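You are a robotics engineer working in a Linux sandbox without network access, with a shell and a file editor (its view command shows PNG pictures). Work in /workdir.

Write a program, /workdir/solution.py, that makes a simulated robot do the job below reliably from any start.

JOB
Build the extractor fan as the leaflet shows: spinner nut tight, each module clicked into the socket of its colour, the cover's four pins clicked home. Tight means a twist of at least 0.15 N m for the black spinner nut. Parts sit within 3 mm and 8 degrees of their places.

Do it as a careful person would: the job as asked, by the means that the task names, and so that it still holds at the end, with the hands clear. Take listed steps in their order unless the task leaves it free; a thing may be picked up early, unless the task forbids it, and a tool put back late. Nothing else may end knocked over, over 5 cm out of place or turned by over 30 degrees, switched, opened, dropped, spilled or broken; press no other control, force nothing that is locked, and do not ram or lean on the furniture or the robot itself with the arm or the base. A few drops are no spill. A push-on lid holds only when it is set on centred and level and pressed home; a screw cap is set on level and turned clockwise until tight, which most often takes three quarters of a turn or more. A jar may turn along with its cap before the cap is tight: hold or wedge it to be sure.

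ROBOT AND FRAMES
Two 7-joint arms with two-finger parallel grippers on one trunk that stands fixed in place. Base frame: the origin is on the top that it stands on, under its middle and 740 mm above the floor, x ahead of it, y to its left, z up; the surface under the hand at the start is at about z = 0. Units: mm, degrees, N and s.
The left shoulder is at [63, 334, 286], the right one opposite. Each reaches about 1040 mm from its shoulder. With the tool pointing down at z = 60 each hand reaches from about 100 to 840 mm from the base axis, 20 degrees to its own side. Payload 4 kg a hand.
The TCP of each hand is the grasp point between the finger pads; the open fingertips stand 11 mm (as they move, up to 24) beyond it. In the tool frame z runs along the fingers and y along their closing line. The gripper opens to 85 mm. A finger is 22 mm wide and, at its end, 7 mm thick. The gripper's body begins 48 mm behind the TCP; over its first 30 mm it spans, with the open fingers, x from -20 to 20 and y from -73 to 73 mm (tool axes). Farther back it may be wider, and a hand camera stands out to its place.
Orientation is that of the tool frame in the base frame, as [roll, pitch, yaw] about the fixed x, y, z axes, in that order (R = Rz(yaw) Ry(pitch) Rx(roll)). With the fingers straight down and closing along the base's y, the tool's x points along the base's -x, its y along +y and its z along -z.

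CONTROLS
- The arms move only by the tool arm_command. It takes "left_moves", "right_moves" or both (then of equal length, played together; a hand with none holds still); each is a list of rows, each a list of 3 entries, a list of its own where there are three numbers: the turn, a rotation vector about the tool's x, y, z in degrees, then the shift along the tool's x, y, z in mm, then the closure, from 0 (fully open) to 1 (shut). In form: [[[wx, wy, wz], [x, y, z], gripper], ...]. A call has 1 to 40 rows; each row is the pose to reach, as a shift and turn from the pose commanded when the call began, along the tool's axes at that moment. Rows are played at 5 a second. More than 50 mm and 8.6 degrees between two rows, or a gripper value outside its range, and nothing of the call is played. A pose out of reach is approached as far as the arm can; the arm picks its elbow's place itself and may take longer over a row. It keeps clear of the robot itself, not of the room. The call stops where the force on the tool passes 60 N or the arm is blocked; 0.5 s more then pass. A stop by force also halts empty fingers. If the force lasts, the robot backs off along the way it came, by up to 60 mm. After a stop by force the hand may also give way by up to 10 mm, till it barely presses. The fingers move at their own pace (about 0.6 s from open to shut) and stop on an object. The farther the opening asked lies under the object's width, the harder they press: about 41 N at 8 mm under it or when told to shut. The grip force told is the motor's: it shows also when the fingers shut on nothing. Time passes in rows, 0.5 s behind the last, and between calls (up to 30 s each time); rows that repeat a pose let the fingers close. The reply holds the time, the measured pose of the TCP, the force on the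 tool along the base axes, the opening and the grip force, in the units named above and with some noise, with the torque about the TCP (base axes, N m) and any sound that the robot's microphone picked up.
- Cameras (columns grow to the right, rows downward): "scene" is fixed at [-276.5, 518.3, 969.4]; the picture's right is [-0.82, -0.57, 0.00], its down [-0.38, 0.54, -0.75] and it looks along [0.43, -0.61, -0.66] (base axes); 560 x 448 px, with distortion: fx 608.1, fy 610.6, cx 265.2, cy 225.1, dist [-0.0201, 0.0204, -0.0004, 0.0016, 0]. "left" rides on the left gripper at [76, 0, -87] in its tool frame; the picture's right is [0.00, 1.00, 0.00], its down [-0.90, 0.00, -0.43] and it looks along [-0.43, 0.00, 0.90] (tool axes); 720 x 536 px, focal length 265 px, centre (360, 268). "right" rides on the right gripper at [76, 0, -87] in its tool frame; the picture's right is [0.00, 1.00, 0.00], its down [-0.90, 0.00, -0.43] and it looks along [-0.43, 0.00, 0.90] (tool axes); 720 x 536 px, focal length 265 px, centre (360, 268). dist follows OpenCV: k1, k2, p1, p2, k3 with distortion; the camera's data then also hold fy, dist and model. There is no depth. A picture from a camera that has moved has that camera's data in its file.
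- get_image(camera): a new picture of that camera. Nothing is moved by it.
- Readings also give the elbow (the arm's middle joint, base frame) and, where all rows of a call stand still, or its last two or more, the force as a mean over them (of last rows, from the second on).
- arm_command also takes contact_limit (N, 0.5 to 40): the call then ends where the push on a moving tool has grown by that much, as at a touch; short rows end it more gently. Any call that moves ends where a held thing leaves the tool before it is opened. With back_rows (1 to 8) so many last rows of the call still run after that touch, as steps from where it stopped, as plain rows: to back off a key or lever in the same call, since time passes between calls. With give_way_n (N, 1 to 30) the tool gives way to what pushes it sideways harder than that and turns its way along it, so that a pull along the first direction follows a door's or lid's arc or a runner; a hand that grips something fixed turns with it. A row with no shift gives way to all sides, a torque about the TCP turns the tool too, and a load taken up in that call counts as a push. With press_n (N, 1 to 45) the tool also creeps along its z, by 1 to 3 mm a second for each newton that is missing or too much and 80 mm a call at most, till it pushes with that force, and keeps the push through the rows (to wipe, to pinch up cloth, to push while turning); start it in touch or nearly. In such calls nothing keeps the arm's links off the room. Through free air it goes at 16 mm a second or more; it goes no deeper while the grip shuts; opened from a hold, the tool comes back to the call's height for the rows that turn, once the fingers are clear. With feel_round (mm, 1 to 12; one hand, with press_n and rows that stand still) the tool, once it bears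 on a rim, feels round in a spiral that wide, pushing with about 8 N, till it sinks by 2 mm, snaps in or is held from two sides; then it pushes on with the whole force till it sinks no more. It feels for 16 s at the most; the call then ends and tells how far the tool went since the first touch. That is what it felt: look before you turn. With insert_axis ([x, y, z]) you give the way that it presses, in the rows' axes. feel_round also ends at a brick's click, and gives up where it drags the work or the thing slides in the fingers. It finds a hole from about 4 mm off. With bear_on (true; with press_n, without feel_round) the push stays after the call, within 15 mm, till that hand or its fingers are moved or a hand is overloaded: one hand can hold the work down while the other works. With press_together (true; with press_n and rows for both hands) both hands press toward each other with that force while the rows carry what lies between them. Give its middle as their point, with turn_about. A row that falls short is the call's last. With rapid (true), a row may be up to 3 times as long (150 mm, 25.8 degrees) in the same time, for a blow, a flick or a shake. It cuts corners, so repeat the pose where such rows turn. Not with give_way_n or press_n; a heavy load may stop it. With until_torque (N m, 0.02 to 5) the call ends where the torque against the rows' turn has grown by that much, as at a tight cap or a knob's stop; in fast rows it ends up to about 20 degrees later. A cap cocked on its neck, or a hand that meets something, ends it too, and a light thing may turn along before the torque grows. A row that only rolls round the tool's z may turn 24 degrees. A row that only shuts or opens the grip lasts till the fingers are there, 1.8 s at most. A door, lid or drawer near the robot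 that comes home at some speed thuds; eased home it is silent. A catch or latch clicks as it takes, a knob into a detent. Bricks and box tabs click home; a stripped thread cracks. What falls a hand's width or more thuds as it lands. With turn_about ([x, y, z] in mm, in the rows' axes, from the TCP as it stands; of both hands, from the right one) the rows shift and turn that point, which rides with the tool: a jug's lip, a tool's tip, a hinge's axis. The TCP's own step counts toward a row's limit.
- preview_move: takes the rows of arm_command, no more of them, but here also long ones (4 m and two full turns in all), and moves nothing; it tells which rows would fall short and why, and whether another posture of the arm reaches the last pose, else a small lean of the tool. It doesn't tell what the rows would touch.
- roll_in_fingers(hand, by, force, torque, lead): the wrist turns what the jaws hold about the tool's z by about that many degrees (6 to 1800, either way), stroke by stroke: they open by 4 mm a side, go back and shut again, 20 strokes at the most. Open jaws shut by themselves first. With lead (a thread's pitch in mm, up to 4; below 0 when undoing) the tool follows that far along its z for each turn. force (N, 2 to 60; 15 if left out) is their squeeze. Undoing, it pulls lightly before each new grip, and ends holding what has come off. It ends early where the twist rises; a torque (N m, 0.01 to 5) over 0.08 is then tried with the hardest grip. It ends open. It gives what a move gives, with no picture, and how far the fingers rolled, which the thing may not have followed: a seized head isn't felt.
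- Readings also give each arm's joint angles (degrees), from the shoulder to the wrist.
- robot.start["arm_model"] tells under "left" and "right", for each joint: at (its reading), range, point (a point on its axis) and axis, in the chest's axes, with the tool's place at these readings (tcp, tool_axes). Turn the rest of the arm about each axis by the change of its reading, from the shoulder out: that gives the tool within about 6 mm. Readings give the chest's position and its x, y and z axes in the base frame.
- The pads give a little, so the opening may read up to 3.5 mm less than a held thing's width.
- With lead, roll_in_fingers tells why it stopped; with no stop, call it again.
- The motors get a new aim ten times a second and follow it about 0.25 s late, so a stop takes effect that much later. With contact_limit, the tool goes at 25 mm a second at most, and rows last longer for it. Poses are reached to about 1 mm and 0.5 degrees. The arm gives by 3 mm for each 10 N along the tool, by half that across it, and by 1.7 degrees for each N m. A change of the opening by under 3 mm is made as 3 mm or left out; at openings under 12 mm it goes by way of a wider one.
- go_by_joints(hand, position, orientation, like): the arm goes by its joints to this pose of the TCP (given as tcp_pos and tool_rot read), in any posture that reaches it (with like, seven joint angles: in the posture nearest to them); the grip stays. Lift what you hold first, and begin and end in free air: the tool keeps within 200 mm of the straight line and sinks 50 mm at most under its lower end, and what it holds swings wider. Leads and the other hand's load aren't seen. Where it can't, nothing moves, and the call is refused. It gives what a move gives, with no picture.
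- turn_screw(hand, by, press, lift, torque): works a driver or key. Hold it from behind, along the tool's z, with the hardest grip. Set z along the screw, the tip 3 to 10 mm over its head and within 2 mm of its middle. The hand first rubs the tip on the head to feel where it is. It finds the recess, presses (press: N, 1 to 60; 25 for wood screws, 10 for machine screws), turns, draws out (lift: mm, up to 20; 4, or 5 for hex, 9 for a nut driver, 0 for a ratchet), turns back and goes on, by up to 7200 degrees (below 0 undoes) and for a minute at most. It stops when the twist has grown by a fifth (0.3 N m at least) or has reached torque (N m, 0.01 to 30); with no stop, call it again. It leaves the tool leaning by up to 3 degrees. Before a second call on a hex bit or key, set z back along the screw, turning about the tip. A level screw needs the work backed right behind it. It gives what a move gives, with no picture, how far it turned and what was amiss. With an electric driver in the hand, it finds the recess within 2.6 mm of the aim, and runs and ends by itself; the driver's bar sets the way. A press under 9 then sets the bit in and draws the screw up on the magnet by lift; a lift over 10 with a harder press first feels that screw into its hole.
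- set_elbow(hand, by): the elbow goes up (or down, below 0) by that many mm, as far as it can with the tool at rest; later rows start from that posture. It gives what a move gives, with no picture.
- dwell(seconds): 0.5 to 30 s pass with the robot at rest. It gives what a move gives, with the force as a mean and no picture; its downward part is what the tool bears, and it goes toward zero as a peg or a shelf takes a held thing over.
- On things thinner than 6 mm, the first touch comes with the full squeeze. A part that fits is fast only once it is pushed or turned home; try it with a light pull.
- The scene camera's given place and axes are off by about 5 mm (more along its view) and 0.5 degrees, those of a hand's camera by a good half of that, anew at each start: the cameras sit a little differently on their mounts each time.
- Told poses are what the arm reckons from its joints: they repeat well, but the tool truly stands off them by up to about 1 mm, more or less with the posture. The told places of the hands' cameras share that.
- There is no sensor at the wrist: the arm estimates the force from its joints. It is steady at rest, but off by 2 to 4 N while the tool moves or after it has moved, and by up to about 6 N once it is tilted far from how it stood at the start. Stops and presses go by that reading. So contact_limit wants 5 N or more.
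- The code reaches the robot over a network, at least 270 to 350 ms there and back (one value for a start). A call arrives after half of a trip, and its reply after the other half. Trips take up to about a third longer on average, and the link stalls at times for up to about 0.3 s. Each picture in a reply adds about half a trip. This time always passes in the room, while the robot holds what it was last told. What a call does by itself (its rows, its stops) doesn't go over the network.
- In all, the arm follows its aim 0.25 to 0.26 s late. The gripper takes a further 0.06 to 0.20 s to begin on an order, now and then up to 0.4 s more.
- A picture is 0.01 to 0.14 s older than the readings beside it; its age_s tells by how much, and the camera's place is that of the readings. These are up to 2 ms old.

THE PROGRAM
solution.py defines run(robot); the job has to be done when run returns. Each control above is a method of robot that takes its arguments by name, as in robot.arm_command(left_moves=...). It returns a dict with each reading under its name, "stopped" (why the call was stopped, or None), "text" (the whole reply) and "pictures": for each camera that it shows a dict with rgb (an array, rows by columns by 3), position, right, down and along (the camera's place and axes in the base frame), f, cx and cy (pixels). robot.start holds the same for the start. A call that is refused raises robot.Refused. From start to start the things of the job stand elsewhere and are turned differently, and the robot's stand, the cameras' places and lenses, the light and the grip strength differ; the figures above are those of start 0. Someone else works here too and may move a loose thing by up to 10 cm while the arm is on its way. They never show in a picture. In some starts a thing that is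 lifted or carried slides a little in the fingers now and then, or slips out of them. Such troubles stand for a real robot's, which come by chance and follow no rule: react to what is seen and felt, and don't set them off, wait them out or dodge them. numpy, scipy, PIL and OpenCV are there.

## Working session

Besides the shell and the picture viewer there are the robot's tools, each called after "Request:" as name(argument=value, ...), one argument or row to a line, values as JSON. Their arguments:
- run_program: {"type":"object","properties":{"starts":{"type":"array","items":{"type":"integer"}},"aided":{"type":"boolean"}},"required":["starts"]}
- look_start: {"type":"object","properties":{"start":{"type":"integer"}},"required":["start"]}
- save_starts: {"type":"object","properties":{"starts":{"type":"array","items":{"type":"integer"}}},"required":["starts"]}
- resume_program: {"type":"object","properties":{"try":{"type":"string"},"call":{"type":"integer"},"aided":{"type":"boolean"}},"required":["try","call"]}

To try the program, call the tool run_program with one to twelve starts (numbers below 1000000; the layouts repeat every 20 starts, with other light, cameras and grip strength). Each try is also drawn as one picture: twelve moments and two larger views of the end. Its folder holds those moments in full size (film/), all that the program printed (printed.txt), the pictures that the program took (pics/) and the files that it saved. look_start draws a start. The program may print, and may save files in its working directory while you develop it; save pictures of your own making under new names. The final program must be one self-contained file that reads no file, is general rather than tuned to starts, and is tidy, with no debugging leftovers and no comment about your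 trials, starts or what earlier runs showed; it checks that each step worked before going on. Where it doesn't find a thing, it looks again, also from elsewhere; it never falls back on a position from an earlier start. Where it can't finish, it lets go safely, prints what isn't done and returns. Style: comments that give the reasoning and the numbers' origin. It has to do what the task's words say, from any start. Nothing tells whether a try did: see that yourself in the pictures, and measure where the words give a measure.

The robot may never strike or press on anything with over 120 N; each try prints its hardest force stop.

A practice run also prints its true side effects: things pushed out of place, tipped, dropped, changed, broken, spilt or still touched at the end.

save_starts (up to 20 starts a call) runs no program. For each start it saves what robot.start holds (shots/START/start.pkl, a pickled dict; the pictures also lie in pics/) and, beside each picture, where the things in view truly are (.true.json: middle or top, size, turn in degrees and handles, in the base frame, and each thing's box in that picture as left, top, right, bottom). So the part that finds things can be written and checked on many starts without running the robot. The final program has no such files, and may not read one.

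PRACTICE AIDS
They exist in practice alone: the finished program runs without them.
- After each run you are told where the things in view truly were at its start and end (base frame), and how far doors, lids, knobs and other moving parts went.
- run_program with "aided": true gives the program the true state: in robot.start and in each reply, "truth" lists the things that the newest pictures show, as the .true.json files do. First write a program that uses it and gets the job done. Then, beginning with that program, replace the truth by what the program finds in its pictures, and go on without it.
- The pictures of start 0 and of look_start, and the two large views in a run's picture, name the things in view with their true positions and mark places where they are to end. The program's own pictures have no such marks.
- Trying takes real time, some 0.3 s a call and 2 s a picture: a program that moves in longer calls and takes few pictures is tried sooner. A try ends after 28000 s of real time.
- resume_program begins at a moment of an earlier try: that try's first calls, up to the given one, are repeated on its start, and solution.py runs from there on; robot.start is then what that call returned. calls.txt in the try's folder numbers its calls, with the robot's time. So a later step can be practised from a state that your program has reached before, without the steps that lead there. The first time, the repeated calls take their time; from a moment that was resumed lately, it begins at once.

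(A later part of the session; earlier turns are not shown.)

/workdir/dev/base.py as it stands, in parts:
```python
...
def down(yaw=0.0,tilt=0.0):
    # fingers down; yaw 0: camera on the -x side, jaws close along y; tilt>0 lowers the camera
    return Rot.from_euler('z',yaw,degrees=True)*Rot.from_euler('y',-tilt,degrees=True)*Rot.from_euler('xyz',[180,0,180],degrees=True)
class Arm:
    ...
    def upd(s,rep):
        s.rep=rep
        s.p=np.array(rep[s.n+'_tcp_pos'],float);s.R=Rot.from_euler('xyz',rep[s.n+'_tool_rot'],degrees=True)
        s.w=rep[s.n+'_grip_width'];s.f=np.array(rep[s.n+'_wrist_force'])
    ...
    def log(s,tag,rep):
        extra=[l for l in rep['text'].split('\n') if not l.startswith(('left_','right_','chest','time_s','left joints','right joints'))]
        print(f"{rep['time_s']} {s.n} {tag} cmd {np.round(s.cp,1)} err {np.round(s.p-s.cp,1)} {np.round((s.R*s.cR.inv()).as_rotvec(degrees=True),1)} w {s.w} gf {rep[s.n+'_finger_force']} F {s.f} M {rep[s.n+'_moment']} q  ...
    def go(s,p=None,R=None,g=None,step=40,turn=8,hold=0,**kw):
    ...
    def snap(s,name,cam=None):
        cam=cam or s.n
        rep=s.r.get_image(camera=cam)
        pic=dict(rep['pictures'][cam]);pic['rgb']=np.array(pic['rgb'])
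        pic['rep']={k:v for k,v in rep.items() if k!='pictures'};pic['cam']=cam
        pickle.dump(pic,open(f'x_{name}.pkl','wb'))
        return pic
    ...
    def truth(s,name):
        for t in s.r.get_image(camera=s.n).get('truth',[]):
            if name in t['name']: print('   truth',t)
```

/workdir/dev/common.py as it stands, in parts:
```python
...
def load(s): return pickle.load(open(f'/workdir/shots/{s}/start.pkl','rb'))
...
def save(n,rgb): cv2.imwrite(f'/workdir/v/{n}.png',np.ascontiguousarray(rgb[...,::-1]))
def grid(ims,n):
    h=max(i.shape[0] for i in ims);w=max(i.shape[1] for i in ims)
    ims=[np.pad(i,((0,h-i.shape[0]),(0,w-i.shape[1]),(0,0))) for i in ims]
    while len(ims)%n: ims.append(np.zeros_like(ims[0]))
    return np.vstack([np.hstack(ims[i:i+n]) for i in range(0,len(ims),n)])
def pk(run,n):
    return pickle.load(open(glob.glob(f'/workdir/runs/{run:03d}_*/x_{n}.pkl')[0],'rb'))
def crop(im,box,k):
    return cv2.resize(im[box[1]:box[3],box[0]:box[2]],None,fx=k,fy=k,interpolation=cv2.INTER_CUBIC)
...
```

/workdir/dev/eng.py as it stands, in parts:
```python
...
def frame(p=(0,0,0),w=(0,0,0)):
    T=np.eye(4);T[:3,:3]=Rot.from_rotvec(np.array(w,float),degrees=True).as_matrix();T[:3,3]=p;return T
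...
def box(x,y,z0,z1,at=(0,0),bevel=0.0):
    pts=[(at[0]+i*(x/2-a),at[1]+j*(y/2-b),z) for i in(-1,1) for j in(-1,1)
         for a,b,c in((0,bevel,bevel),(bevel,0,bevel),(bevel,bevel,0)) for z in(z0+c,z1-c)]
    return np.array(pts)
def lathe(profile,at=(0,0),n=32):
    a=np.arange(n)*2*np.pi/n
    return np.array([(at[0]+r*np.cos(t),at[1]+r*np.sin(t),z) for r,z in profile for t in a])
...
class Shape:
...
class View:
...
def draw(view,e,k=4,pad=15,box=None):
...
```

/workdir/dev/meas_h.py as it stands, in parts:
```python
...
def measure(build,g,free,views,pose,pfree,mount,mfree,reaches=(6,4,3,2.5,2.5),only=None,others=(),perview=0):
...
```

View /workdir/v/a.png

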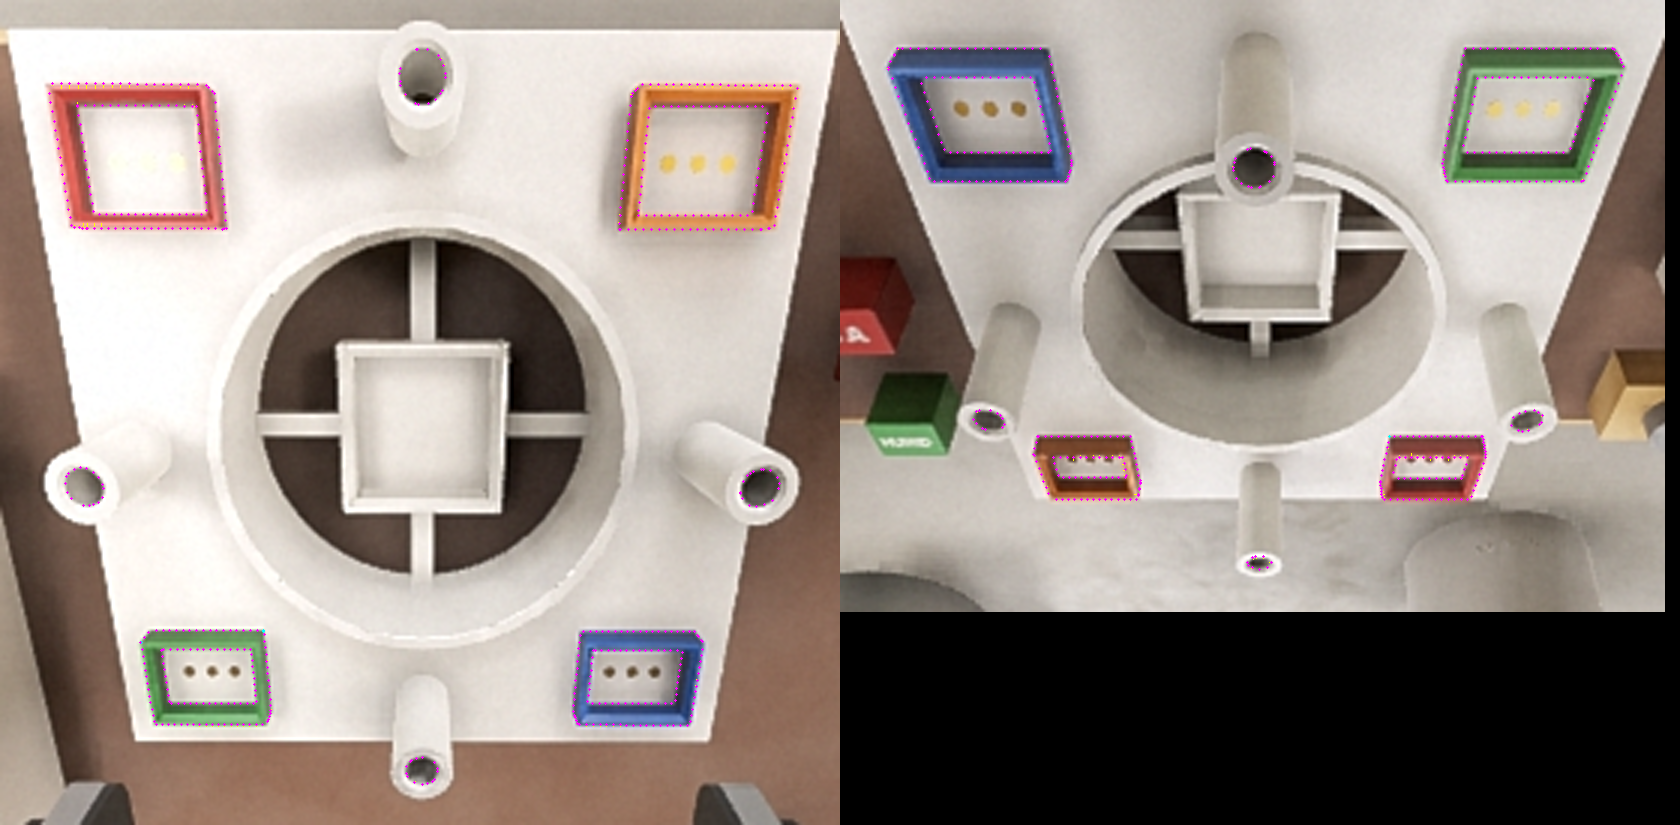

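```bash
cd /workdir/dev; cat > meas_p.py <<'E'
from meas_h import *
mL=pickle.load(open('mountL0.pkl','rb'))
V=lambda *ns:[View(pk(*n),mL) for n in ns]
ims=[]
def motor(g): return Shape([('black',box(g['w'],g['w'],0,g['h'],bevel=0.7)),('orange',lathe([(g['r'],g['h']),(g['r'],g['h2'])])),('steel',lathe([(g['r3'],g['h2']),(g['r3'],g['h3'])])),('steel',lathe([(g['r4'],g['h3']),(g['r4'],g['h4']-1),(g['r4']-1,g['h4'])],n=16))])
vs=V((3,'m0'),(3,'m1'),(3,'m2'),(2,'part0'))
g,p,m,E=measure(motor,dict(w=36,h=26,r=17,h2=33,r3=11,h3=36,r4=4,h4=66),['w','h','r','h2','r3','h3','r4','h4'],vs,frame((415,-10,9)),[0,1,5],mL,[],reaches=(5,4,3,2.5,2))
ims+=[draw(v,e,5) for v,e in zip(vs,E)]
def nut(g): return Shape([('black',lathe([(g['r'],0),(g['r'],g['h']),(g['r2'],g['h2'])]))])
vs=V((3,'m0'),(3,'m1'),(3,'n0'),(2,'part0'))
g,p,m,E=measure(nut,dict(r=13,h=13,r2=9.5,h2=16),['r','h','h2'],vs,frame((415,-90,9)),[0,1],mL,[],reaches=(4,3,2.5))
ims+=[draw(v,e,5) for v,e in zip(vs,E)]
save('a',grid(ims,4));ims=[]
for c,xy in dict(red=(245,-84),orange=(245,-28),green=(195,-84),blue=(195,-28)).items():
    vs=V((3,'d0'),(2,'part3'))
    g,p,m,E=measure(lambda g:Shape([(c,box(g['x'],g['y'],0,g['h'],bevel=.6))]),dict(x=18,y=24,h=26),['y','h'],vs,frame((*xy,9)),[0,1,5],mL,[],reaches=(4,2.5))
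    ims+=[draw(v,e,5) for v,e in zip(vs,E)]
save('b',grid(ims,4))
E
python3 meas_p.py
```

```text
5 med 0.494 897 {'w': 35.54, 'h': 21.92, 'r': 15.75, 'h2': 31.41, 'r3': 10.84, 'h3': 32.24, 'r4': 3.99, 'h4': 65.27}
4 med 0.468 902 {'w': 35.57, 'h': 21.68, 'r': 15.83, 'h2': 31.42, 'r3': 10.93, 'h3': 32.08, 'r4': 4.0, 'h4': 65.44}
3 med 0.446 893 {'w': 35.57, 'h': 21.67, 'r': 15.86, 'h2': 31.45, 'r3': 10.94, 'h3': 32.07, 'r4': 4.01, 'h4': 65.42}
2.5 med 0.441 884 {'w': 35.6, 'h': 21.62, 'r': 15.83, 'h2': 31.55, 'r3': 10.99, 'h3': 32.04, 'r4': 4.0, 'h4': 65.45}
2 med 0.441 880 {'w': 35.61, 'h': 21.6, 'r': 15.84, 'h2': 31.6, 'r3': 10.99, 'h3': 32.05, 'r4': 4.0, 'h4': 65.44}
pose [414.33 -10.12   9.  ] [ 0.    0.   -0.21] mount [ 1.6  -0.62  0.11] [-0.05 -0.07 -0.08]
4 med 0.205 252 {'r': 12.88, 'h': 11.38, 'h2': 15.08}
3 med 0.217 245 {'r': 12.94, 'h': 10.97, 'h2': 14.9}
2.5 med 0.212 245 {'r': 12.94, 'h': 11.02, 'h2': 14.86}
pose [414.91 -90.08   9.  ] [0. 0. 0.] mount [ 1.6  -0.62  0.11] [-0.05 -0.07 -0.08]
4 med 0.248 189 {'y': 23.43, 'h': 25.83}
2.5 med 0.252 186 {'y': 23.46, 'h': 25.73}
pose [244.7  -83.75   9.  ] [ 0.    0.   -0.01] mount [ 1.6  -0.62  0.11] [-0.05 -0.07 -0.08]
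4 med 0.299 187 {'y': 23.37, 'h': 26.01}
2.5 med 0.258 185 {'y': 23.34, 'h': 26.03}
pose [244.61 -28.13   9.  ] [0.   0.   0.52] mount [ 1.6  -0.62  0.11] [-0.05 -0.07 -0.08]
4 med 0.21 150 {'y': 23.59, 'h': 25.2}
2.5 med 0.183 134 {'y': 23.59, 'h': 25.1}
pose [194.92 -83.68   9.  ] [0.   0.   0.15] mount [ 1.6  -0.62  0.11] [-0.05 -0.07 -0.08]
4 med 0.182 161 {'y': 23.68, 'h': 25.62}
2.5 med 0.143 161 {'y': 23.63, 'h': 25.62}
pose [195.13 -27.88   9.  ] [ 0.   0.  -0.3] mount [ 1.6  -0.62  0.11] [-0.05 -0.07 -0.08]
```

View /workdir/v/a.png

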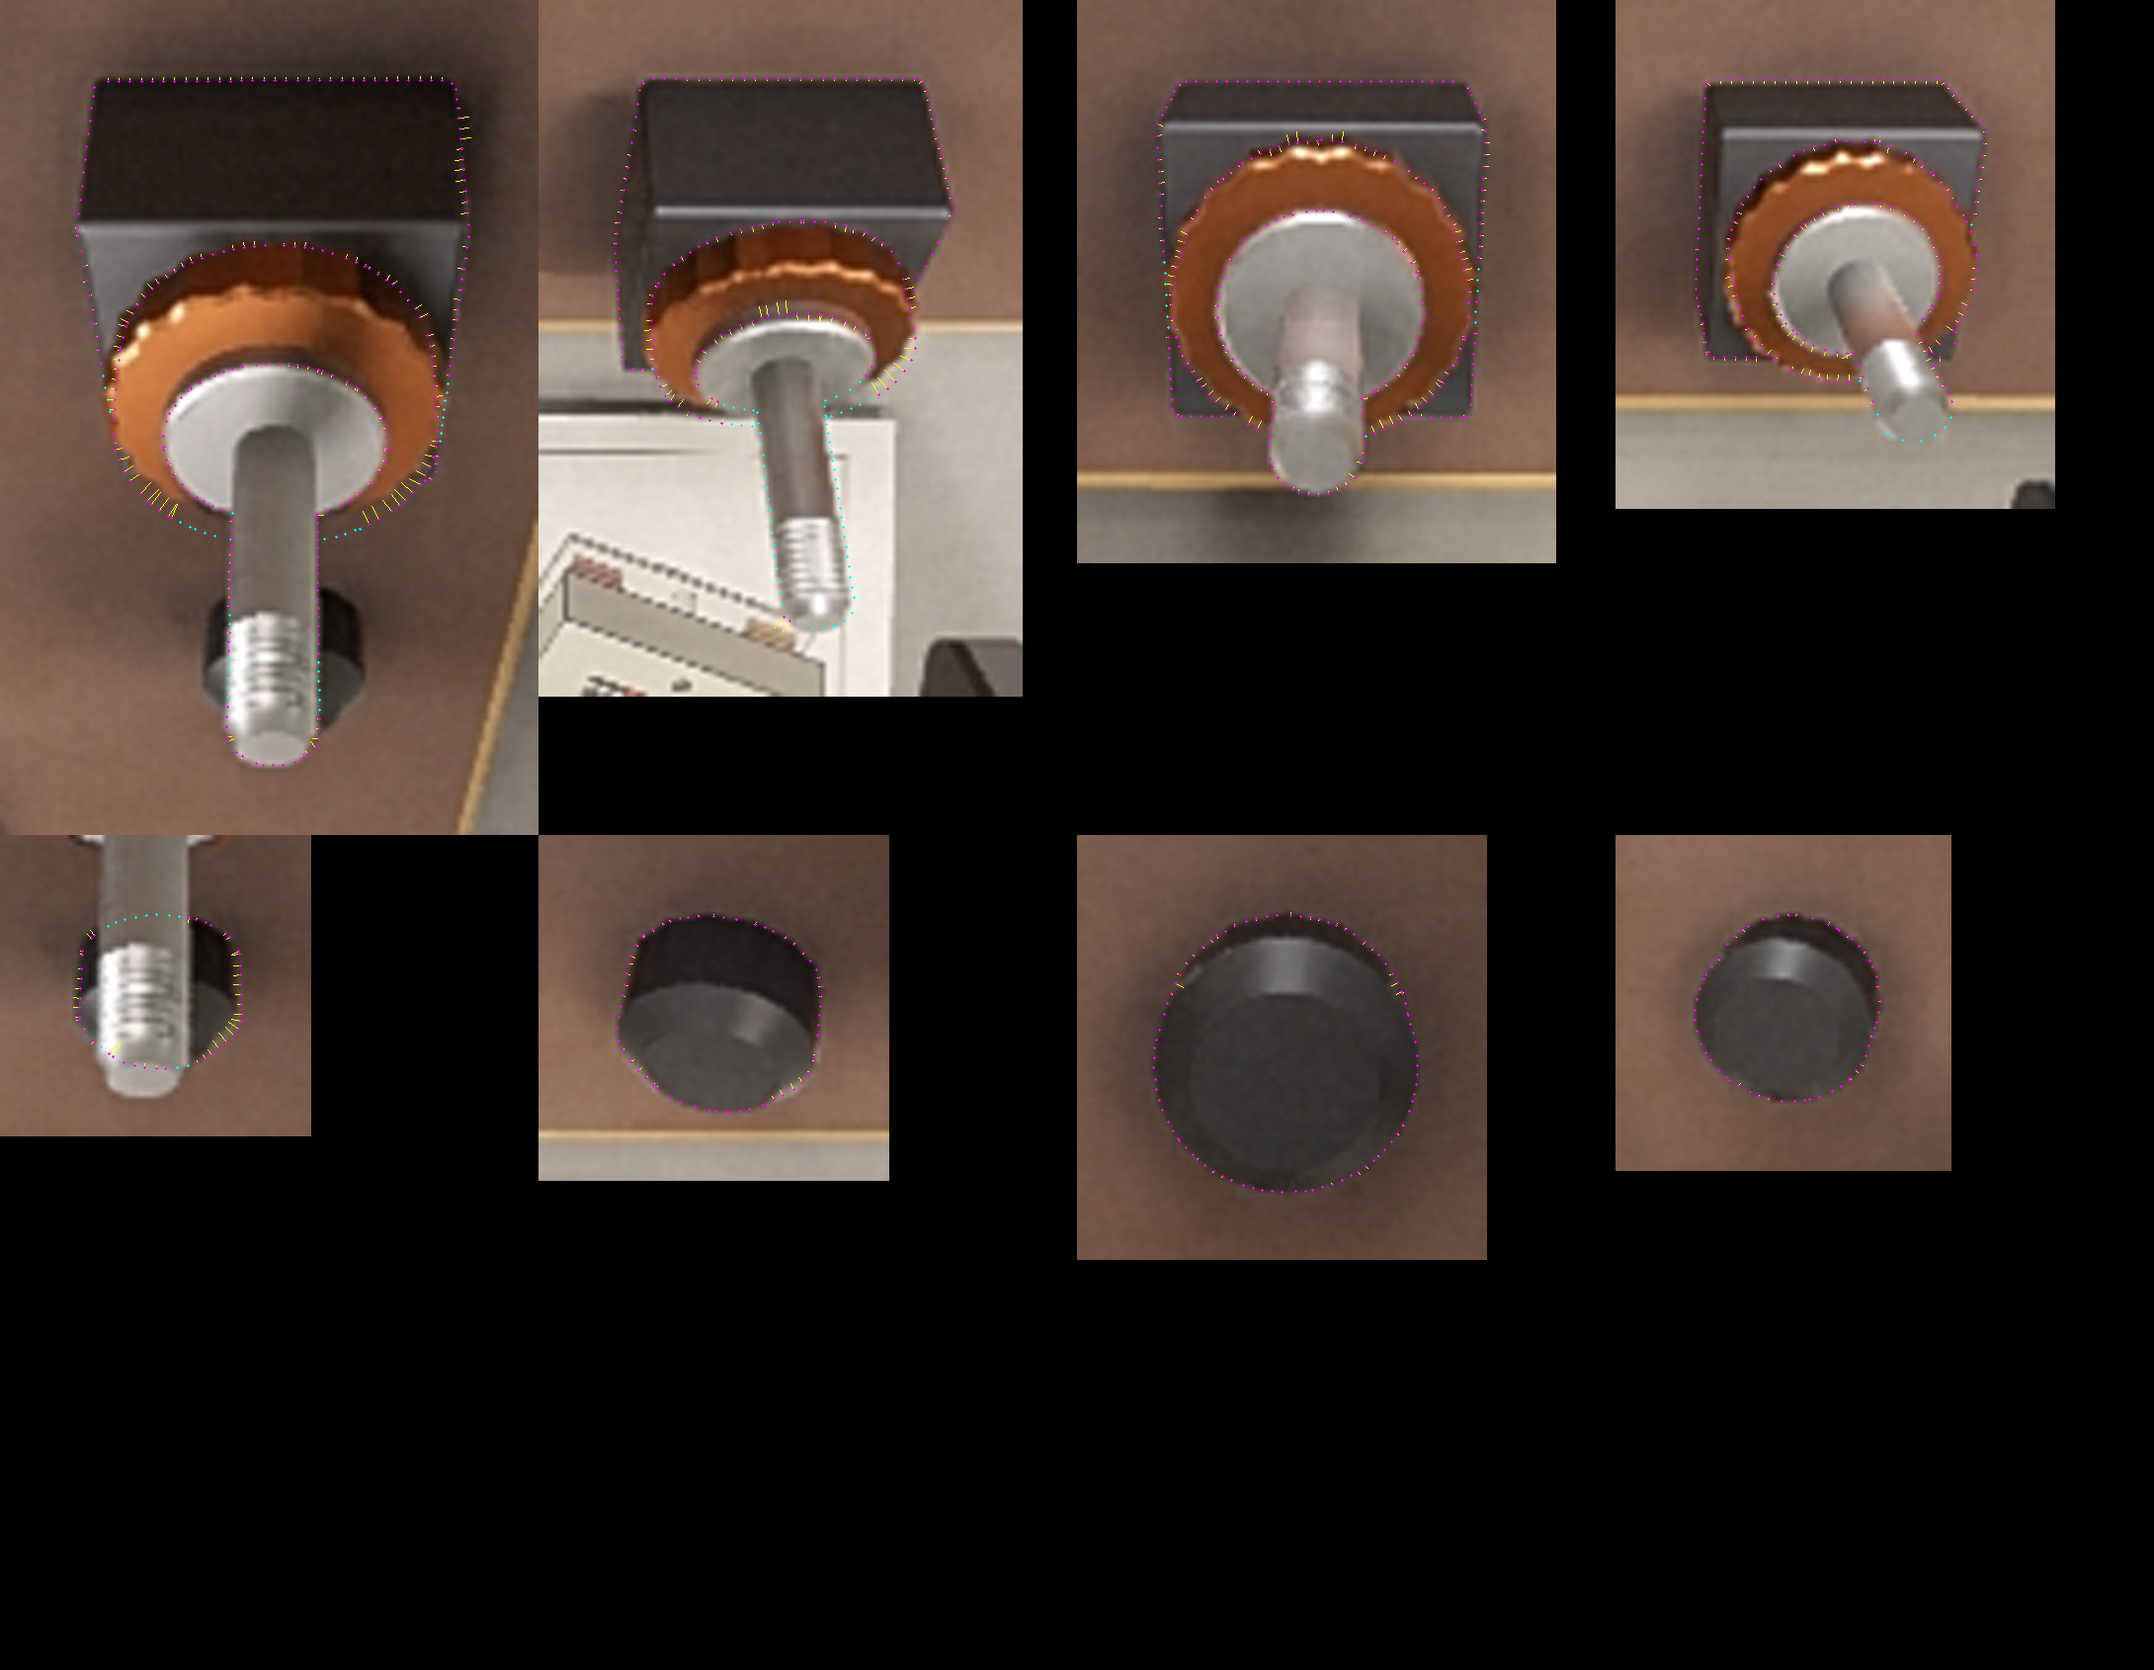

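```bash
cd /workdir; cat dev/base.py > solution.py; cat >> solution.py <<'E'
def G(w): return 1-w/85
def run(robot):
    L=Arm(robot,'left');R=Arm(robot,'right')
    L.go([415,-10,300],down(0))
    R.go([330,-480,300],down(90,30));R.go([275,-355,140],down(90,50))
    def both(n): L.snap(n);L.snap(n+'r','right')
    # motor by the shaft
    L.go([415,-10,120],g=G(30));L.go([415,-10,69],step=15,hold=2);L.snap('m_pre')
    L.go(g=1,hold=4);L.snap('m_grip')
    L.go([415,-10,160],step=20);L.go([265,-210,160],hold=2);both('m_over')
    L.go([265,-210,95],step=15,hold=2);both('m_near')
    L.go([265,-210,65],step=3,contact_limit=8);both('m_in')
    rep=robot.arm_command(left_moves=[[[0,0,0],[0,0,0],1]]*10,press_n=20);L.upd(rep);L.log('press',rep);L.cp=L.p.copy()
    L.go(g=G(30),hold=3);L.go([265,-210,160],hold=2);both('m_done');L.truth('motor')
    # impeller by the hub
    L.go([227,60,160],g=G(50));L.go([227,60,80],hold=2);L.snap('i_pre');L.go([227,60,47],step=5,contact_limit=8)
    L.go(g=1,hold=4);L.snap('i_grip')
    L.go([227,60,140],step=20);L.go([265,-210,140],hold=2);both('i_over')
    L.go([265,-210,124],step=5,hold=2);both('i_near')
    L.go([265,-210,75],step=3,contact_limit=8);both('i_in')
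    rep=robot.arm_command(left_moves=[[[0,0,0],[0,0,0],1]]*10,press_n=12);L.upd(rep);L.log('press',rep);L.cp=L.p.copy()
    L.go(g=G(45),hold=3);L.go([265,-210,160],hold=2);both('i_done');L.truth('impeller')
    # nut
    L.go([415,-90,160],g=G(50));L.go([415,-90,70],hold=2);L.snap('n_pre');L.go([415,-90,36],step=5,contact_limit=8)
    L.go(g=1,hold=4);L.snap('n_grip')
    L.go([415,-90,140],step=20);L.go([265,-210,140],hold=2);both('n_over')
    L.go([265,-210,115],step=5,hold=2);both('n_near')
    L.go([265,-210,90],step=2,contact_limit=6);both('n_in');L.truth('nut')
E
```

```text
(no output)
```

Request:
run_program(
  starts=[0],
  aided=true,
)

```text
start 0: the program ran to its end; ended at 88 s after 63 calls; force stops 0; side effects: fan spinner is still touched; picture: runs/004_start0/film.png
truly, at the start (base frame, mm): fan motor middle [415.0, -10.0, 42.0], turned -90.0 degrees; fan impeller middle [227.0, 60.0, 21.0], turned -90.0 degrees; louvred fan cover middle [331.0, -420.0, 38.0], turned -90.0 degrees; black spinner nut middle [415.0, -90.0, 17.0], turned -90.0 degrees; blue timer module middle [195.0, -28.0, 22.0], turned -90.0 degrees; green humidity module middle [195.0, -84.0, 22.0], turned -90.0 degrees; orange terminal module middle [245.0, -28.0, 22.0], turned -90.0 degrees; red fuse module middle [245.0, -84.0, 22.0], turned -90.0 degrees; grey push pin middle [201.0, -355.0, 25.0], turned -90.0 degrees; grey push pin middle [201.0, -400.0, 25.0], turned -90.0 degrees; grey push pin middle [201.0, -445.0, 25.0], turned -90.0 degrees; grey push pin middle [201.0, -490.0, 25.0], turned -90.0 degrees; extractor fan leaflet middle [579.0, -182.0, 133.0], turned -92.0 degrees; yellow t-shirt middle [445.0, -669.0, 39.0], its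 own corners (two of the hem, then the upper outer ends) [[440.0, -750.0, 6.0], [422.0, -674.0, 5.0], [543.0, -653.0, 5.0], [372.0, -730.0, 7.0]], the middle of its top edge [498.0, -577.0, 6.0], 17% lying open; shallow washing basket middle [455.0, -678.0, 43.0], turned -90.0 degrees; fan housing middle [265.0, -210.0, 49.0], turned -90.0 degrees
truly, at the end (base frame, mm): fan motor middle [265.0, -211.0, 46.0], turned -90.0 degrees; fan impeller middle [265.0, -211.0, 58.0], turned -90.0 degrees; louvred fan cover middle [331.0, -420.0, 38.0], turned -90.0 degrees; black spinner nut middle [265.0, -211.0, 84.0], turned -90.0 degrees; blue timer module middle [195.0, -28.0, 22.0], turned -90.0 degrees; green humidity module middle [195.0, -84.0, 22.0], turned -90.0 degrees; orange terminal module middle [245.0, -28.0, 22.0], turned -90.0 degrees; red fuse module middle [245.0, -84.0, 22.0], turned -90.0 degrees; grey push pin middle [201.0, -355.0, 25.0], turned -90.0 degrees; grey push pin middle [201.0, -400.0, 25.0], turned -90.0 degrees; grey push pin middle [201.0, -445.0, 25.0], turned -90.0 degrees; grey push pin middle [201.0, -490.0, 25.0], turned -90.0 degrees; fan housing middle [265.0, -211.0, 49.0], turned -90.0 degrees; brown work board middle [315.0, -210.0, 25.0], turned -90.0 degrees; extractor fan leaflet middle [579.0, -182.0, 133.0], turned -92.0 degrees; yellow t-shirt middle [445.0, -669.0, 39.0], its own corners (two of the hem, then the upper outer ends) [[440.0, -750.0, 6.0], [422.0, -674.0, 5.0], [543.0, -653.0, 5.0], [372.0, -730.0, 7.0]], the middle of its top edge [498.0, -577.0, 6.0], 17% lying open
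uch as was asked; the commanded pose now lies on the row's line, as far along as the tool got
60.8 left press cmd [ 264.8 -209.5   84.5] err [ 0.1 -0.5  0.1] [-0.1 -0.1 -0. ] w 31.9 gf 40.3 F [-1.2  0.3 12.4] M [0.21, 0.04, -0.02] q [ 63  49 -12  75  11  57 104] 
63.2 left go cmd [ 264.9 -210.    84.6] err [0.  0.1 0. ] [0. 0. 0.] w 44.9 gf 0.1 F [-1.  -1.5  4.5] M [0.11, -0.05, 0.05] q [ 63  49 -12  74  10  58 104] 
64.8 left go cmd [ 265. -210.  160.] err [ 0.   1.1 -4.4] [0. 0. 0.] w 44.9 gf 0.0 F [-0.6 -1.4  0.3] M [0.1, 0.0, -0.01] q [ 62  44 -13  70  10  67 104] 
   truth {'name': 'fan impeller', 'centre': [265.0, -211.0, 58.0], 'size': [87.0, 82.0, 23.0], 'yaw': -90.0, 'tilt': 0, 'foot_top_z': [46.0, 69.0]}
68.1 left go cmd [415. -90. 160.] err [ 0.   0.9 -0.5] [-0.1  0.2  0. ] w 49.5 gf 0.1 F [-1.3 -2.2 -0.5] M [0.16, -0.16, -0.1] q [ 42  40 -13  77   9  64 124] 
69.9 left go cmd [415. -90.  70.] err [-0.7  0.1 -1.1] [0. 0. 0.] w 49.5 gf 0.1 F [-0.3 -1.9  1.6] M [0.04, 0.34, -0.01] q [ 43  47 -12  82  12  52 122] 
72.6 left go{'contact_limit': 8} cmd [415. -90.  36.] err [-0.6 -0.3 -1. ] [0.1 0.1 0. ] w 49.5 gf 0.0 F [-0.7 -3.   1.3] M [0.23, -0.18, -0.03] q [ 43  50 -12  83  13  48 121] 
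74.8 left go cmd [415. -90.  36.] err [-0.6 -0.2 -0.8] [0. 0. 0.] w 26.0 gf 41.0 F [-0.5 -3.2  1.5] M [0.27, -0.16, -0.04] q [ 43  50 -12  83  13  48 121] 
77.3 left go cmd [415. -90. 140.] err [ 0.  -0.5  0. ] [0.  0.1 0. ] w 26.0 gf 41.2 F [-1.9 -1.  -2.2] M [-0.01, -0.16, 0.01] q [ 42  42 -14  78  10  61 123] 
79.5 left go cmd [ 265. -210.  140.] err [-0.6 -0.2 -0.4] [0. 0. 0.] w 26.0 gf 41.2 F [-0.3 -0.4 -0.6] M [-0.03, 0.12, 0.0] q [ 63  45 -13  71  10  65 104] 
82.8 left go cmd [ 265. -210.  115.] err [-0.5  0.  -0.6] [0. 0. 0.] w 26.0 gf 40.9 F [-0.1 -2.8  2.8] M [0.34, 0.16, 0.08] q [ 63  47 -13  73  11  61 103] 
86.6 left go{'contact_limit': 6} cmd [ 265. -210.   90.] err [-0.3 -0.1 12.7] [0.1 0.  0. ] w 26.0 gf 40.9 F [ 0.9 -3.7  1.5] M [0.3, 0.33, 0.12] q [ 63  48 -13  73  11  60 103] stopped in row 10 (left hand): the force on the tool changed by as much as was asked; the commanded pose now lies on the row's line, as far along as the tool got stopped in row 10 (left hand): the force on the tool changed by as much as was asked; the commanded pose now lies on the row's line, as far along as the tool got
   truth {'name': 'black spinner nut', 'centre': [265.0, -211.0, 84.0], 'size': [26.0, 26.0, 16.0], 'yaw': -90.0, 'tilt': 0, 'foot_top_z': [76.0, 92.0]}
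```

```bash
cd /workdir; cat runs/004_start0/printed.txt | sed 's/ q \[[^]]*\]//' | cut -c1-420; tail -3 runs/004_start0/calls.txt
```

```text
1.6 left go cmd [415. -10. 300.] err [-0.2  0.   0.1] [-0.  -0.1 -0.1] w 85.1 gf 0.1 F [ 1.4 -2.   0.3] M [0.17, 0.31, -0.03] 
4.8 right go cmd [ 330. -480.  300.] err [-0.6  0.   0.3] [ 0.  -0.2 -0. ] w 85.1 gf 0.0 F [ 0.   0.2 -0.4] M [0.14, -0.04, -0.11] 
7.0 right go cmd [ 275. -355.  140.] err [-0.3  0.9  0.3] [ 0.1 -0.2 -0. ] w 85.1 gf 0.0 F [ 0.8  0.2 -0.9] M [-0.14, -0.11, 0.13] 
8.9 left go cmd [415. -10. 120.] err [-0.4 -0.3 -0.8] [-0.1 -0.1 -0.1] w 30.4 gf 0.1 F [-0.6 -1.9  1.8] M [0.15, 0.08, -0.05] 
10.9 left go cmd [415. -10.  69.] err [-0.1 -0.1 -0.5] [-0.2 -0.1 -0.1] w 30.4 gf 0.0 F [ 0.1 -1.   1.5] M [0.01, 0.35, 0.13] 
13.6 left go cmd [415. -10.  69.] err [ 0.  -0.1 -0.4] [-0.1 -0.2 -0.1] w 7.9 gf 41.0 F [-0.2 -1.   1.4] M [0.12, 0.31, 0.12] 
16.0 left go cmd [415. -10. 160.] err [-0.1  0.1  0.4] [-0.2 -0.2 -0. ] w 7.9 gf 40.9 F [-0.1 -2.6 -3.8] M [0.31, 0.0, -0.01] 
18.6 left go cmd [ 265. -210.  160.] err [-0.5  0.2 -0.4] [-0.2 -0.2 -0.1] w 7.9 gf 40.6 F [-0.2 -1.5 -0.3] M [0.25, 0.05, -0.01] 
21.9 left go cmd [ 265. -210.   95.] err [-0.1 -0.4 -0.6] [-0.2 -0.2 -0.1] w 7.9 gf 40.3 F [ 1.1 -0.9  1.5] M [0.09, 0.18, 0.01] 
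25.8 left go{'contact_limit': 8} cmd [ 265. -210.   65.] err [ 0.1 -0.6  7.6] [-0.2 -0.2 -0.1] w 7.9 gf 40.9 F [-0.1 -2.4 -0.5] M [0.27, 0.05, 0.11] stopped in row 10 (left hand): the force on the tool changed by as much as was asked; the commanded pose now lies on the row's line, as far along as the tool got stopped in row 10 (left hand): the force on the tool changed by as much as was asked; the commanded pose now 
29.5 left press cmd [ 265.1 -210.6   72.6] err [ 0.1 -0.2 -0.1] [ 0.1 -0.   0. ] w 7.9 gf 40.8 F [-2.7  5.6 19.1] M [0.4, 0.12, 0.04] 
32.0 left go cmd [ 265.2 -210.8   72.5] err [0.  0.1 0.1] [0. 0. 0.] w 29.9 gf 0.0 F [-2.  -1.7 -0.6] M [0.09, -0.22, -0.04] 
33.8 left go cmd [ 265. -210.  160.] err [  0.2  -0.2 -11.1] [0. 0. 0.] w 29.9 gf 0.0 F [-0.4 -1.6  2. ] M [0.14, 0.03, 0.03] 
   truth {'name': 'fan motor', 'centre': [265.0, -211.0, 46.0], 'size': [36.0, 36.0, 66.0], 'yaw': -90.0, 'tilt': 0, 'foot_top_z': [13.0, 79.0]}
37.6 left go cmd [227.  60. 160.] err [-0.2  0.8  0.7] [0.  0.1 0. ] w 49.9 gf 0.1 F [-1.6 -1.7 -1. ] M [0.07, -0.31, 0.02] 
39.2 left go cmd [227.  60.  80.] err [-0.9  0.7  0.6] [0.  0.1 0. ] w 49.9 gf 0.0 F [-0.3 -1.5  0.9] M [0.2, 0.08, 0.07] 
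41.9 left go{'contact_limit': 8} cmd [227.  60.  47.] err [-0.5  0.6  0.7] [0.1 0.1 0. ] w 49.9 gf 0.0 F [ 0.9 -1.4  2.6] M [0.01, 0.48, 0.14] 
44.1 left go cmd [227.  60.  47.] err [-0.6  0.6  0.7] [0.  0.1 0. ] w 31.9 gf 40.6 F [ 0.9 -1.7  2.9] M [0.03, 0.46, 0.13] 
46.4 left go cmd [227.  60. 140.] err [-0.5  0.3  1.1] [0. 0. 0.] w 31.9 gf 40.8 F [-0.1 -2.6  0.7] M [0.17, 0.17, -0.06] 
49.0 left go cmd [ 265. -210.  140.] err [-0.1  0.3 -0.1] [0.2 0.1 0.1] w 31.9 gf 40.0 F [-1.3 -0.6 -0.1] M [0.0, -0.03, -0.08] 
52.0 left go cmd [ 265. -210.  124.] err [-0.2  0.5  0. ] [0.2 0.1 0.1] w 31.9 gf 40.4 F [ 0.9 -3.4  1.2] M [0.3, 0.22, -0.02] 
57.0 left go{'contact_limit': 8} cmd [ 265. -210.   75.] err [-0.2  0.5  9.5] [0.2 0.1 0.1] w 31.9 gf 41.4 F [-0.8 -0.7  5.6] M [0.04, -0.03, 0.07] stopped in row 16 (left hand): the force on the tool changed by as much as was asked; the commanded pose now lies on the row's line, as far along as the tool got stopped in row 16 (left hand): the force on the tool changed by as much as was asked; the commanded pose now l
60.8 left press cmd [ 264.8 -209.5   84.5] err [ 0.1 -0.5  0.1] [-0.1 -0.1 -0. ] w 31.9 gf 40.3 F [-1.2  0.3 12.4] M [0.21, 0.04, -0.02] 
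63.2 left go cmd [ 264.9 -210.    84.6] err [0.  0.1 0. ] [0. 0. 0.] w 44.9 gf 0.1 F [-1.  -1.5  4.5] M [0.11, -0.05, 0.05] 
64.8 left go cmd [ 265. -210.  160.] err [ 0.   1.1 -4.4] [0. 0. 0.] w 44.9 gf 0.0 F [-0.6 -1.4  0.3] M [0.1, 0.0, -0.01] 
   truth {'name': 'fan impeller', 'centre': [265.0, -211.0, 58.0], 'size': [87.0, 82.0, 23.0], 'yaw': -90.0, 'tilt': 0, 'foot_top_z': [46.0, 69.0]}
68.1 left go cmd [415. -90. 160.] err [ 0.   0.9 -0.5] [-0.1  0.2  0. ] w 49.5 gf 0.1 F [-1.3 -2.2 -0.5] M [0.16, -0.16, -0.1] 
69.9 left go cmd [415. -90.  70.] err [-0.7  0.1 -1.1] [0. 0. 0.] w 49.5 gf 0.1 F [-0.3 -1.9  1.6] M [0.04, 0.34, -0.01] 
72.6 left go{'contact_limit': 8} cmd [415. -90.  36.] err [-0.6 -0.3 -1. ] [0.1 0.1 0. ] w 49.5 gf 0.0 F [-0.7 -3.   1.3] M [0.23, -0.18, -0.03] 
74.8 left go cmd [415. -90.  36.] err [-0.6 -0.2 -0.8] [0. 0. 0.] w 26.0 gf 41.0 F [-0.5 -3.2  1.5] M [0.27, -0.16, -0.04] 
77.3 left go cmd [415. -90. 140.] err [ 0.  -0.5  0. ] [0.  0.1 0. ] w 26.0 gf 41.2 F [-1.9 -1.  -2.2] M [-0.01, -0.16, 0.01] 
79.5 left go cmd [ 265. -210.  140.] err [-0.6 -0.2 -0.4] [0. 0. 0.] w 26.0 gf 41.2 F [-0.3 -0.4 -0.6] M [-0.03, 0.12, 0.0] 
82.8 left go cmd [ 265. -210.  115.] err [-0.5  0.  -0.6] [0. 0. 0.] w 26.0 gf 40.9 F [-0.1 -2.8  2.8] M [0.34, 0.16, 0.08] 
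86.6 left go{'contact_limit': 6} cmd [ 265. -210.   90.] err [-0.3 -0.1 12.7] [0.1 0.  0. ] w 26.0 gf 40.9 F [ 0.9 -3.7  1.5] M [0.3, 0.33, 0.12] stopped in row 10 (left hand): the force on the tool changed by as much as was asked; the commanded pose now lies on the row's line, as far along as the tool got stopped in row 10 (left hand): the force on the tool changed by as much as was asked; the commanded pose now lie
   truth {'name': 'black spinner nut', 'centre': [265.0, -211.0, 84.0], 'size': [26.0, 26.0, 16.0], 'yaw': -90.0, 'tilt': 0, 'foot_top_z': [76.0, 92.0]}
61 86.9 s get_image
62 87.3 s get_image
63 87.8 s get_image
```

```bash
cd /workdir/dev; python3 -c "
from common import *
print(pk(4,'m_in')['rep']['text']);print(pk(4,'m_done')['rep']['left_tcp_pos'],pk(4,'i_done')['rep']['left_tcp_pos'])
save('a',grid([crop(pk(4,n)['rgb'],(200,60,520,440),1.5) for n in ('m_grip','m_over','m_in','i_grip','i_over','n_grip','n_over','n_in')],4))
save('b',grid([crop(pk(4,n)['rgb'],(270,170,450,340),3) for n in ('m_overr','m_nearr','m_inr','i_overr','i_inr','n_inr')],3))
"; grep press ../runs/004_start0/printed.txt
```

```text
taken
29.5 left press cmd [ 265.1 -210.6   72.6] err [ 0.1 -0.2 -0.1] [ 0.1 -0.   0. ] w 7.9 gf 40.8 F [-2.7  5.6 19.1] M [0.4, 0.12, 0.04] q [ 63  50 -11  75  10  56 104] 
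60.8 left press cmd [ 264.8 -209.5   84.5] err [ 0.1 -0.5  0.1] [-0.1 -0.1 -0. ] w 31.9 gf 40.3 F [-1.2  0.3 12.4] M [0.21, 0.04, -0.02] q [ 63  49 -12  75  11  57 104] Traceback (most recent call last):
  File "<string>", line 3, in <module>
    print(pk(4,'m_in')['rep']['text']);print(pk(4,'m_done')['rep']['left_tcp_pos'],pk(4,'i_done')['rep']['left_tcp_pos'])
                                             ~~~~~~~~~~~~~~~~~~~~~^^^^^^^^^^^^^^^^
KeyError: 'left_tcp_pos'
```

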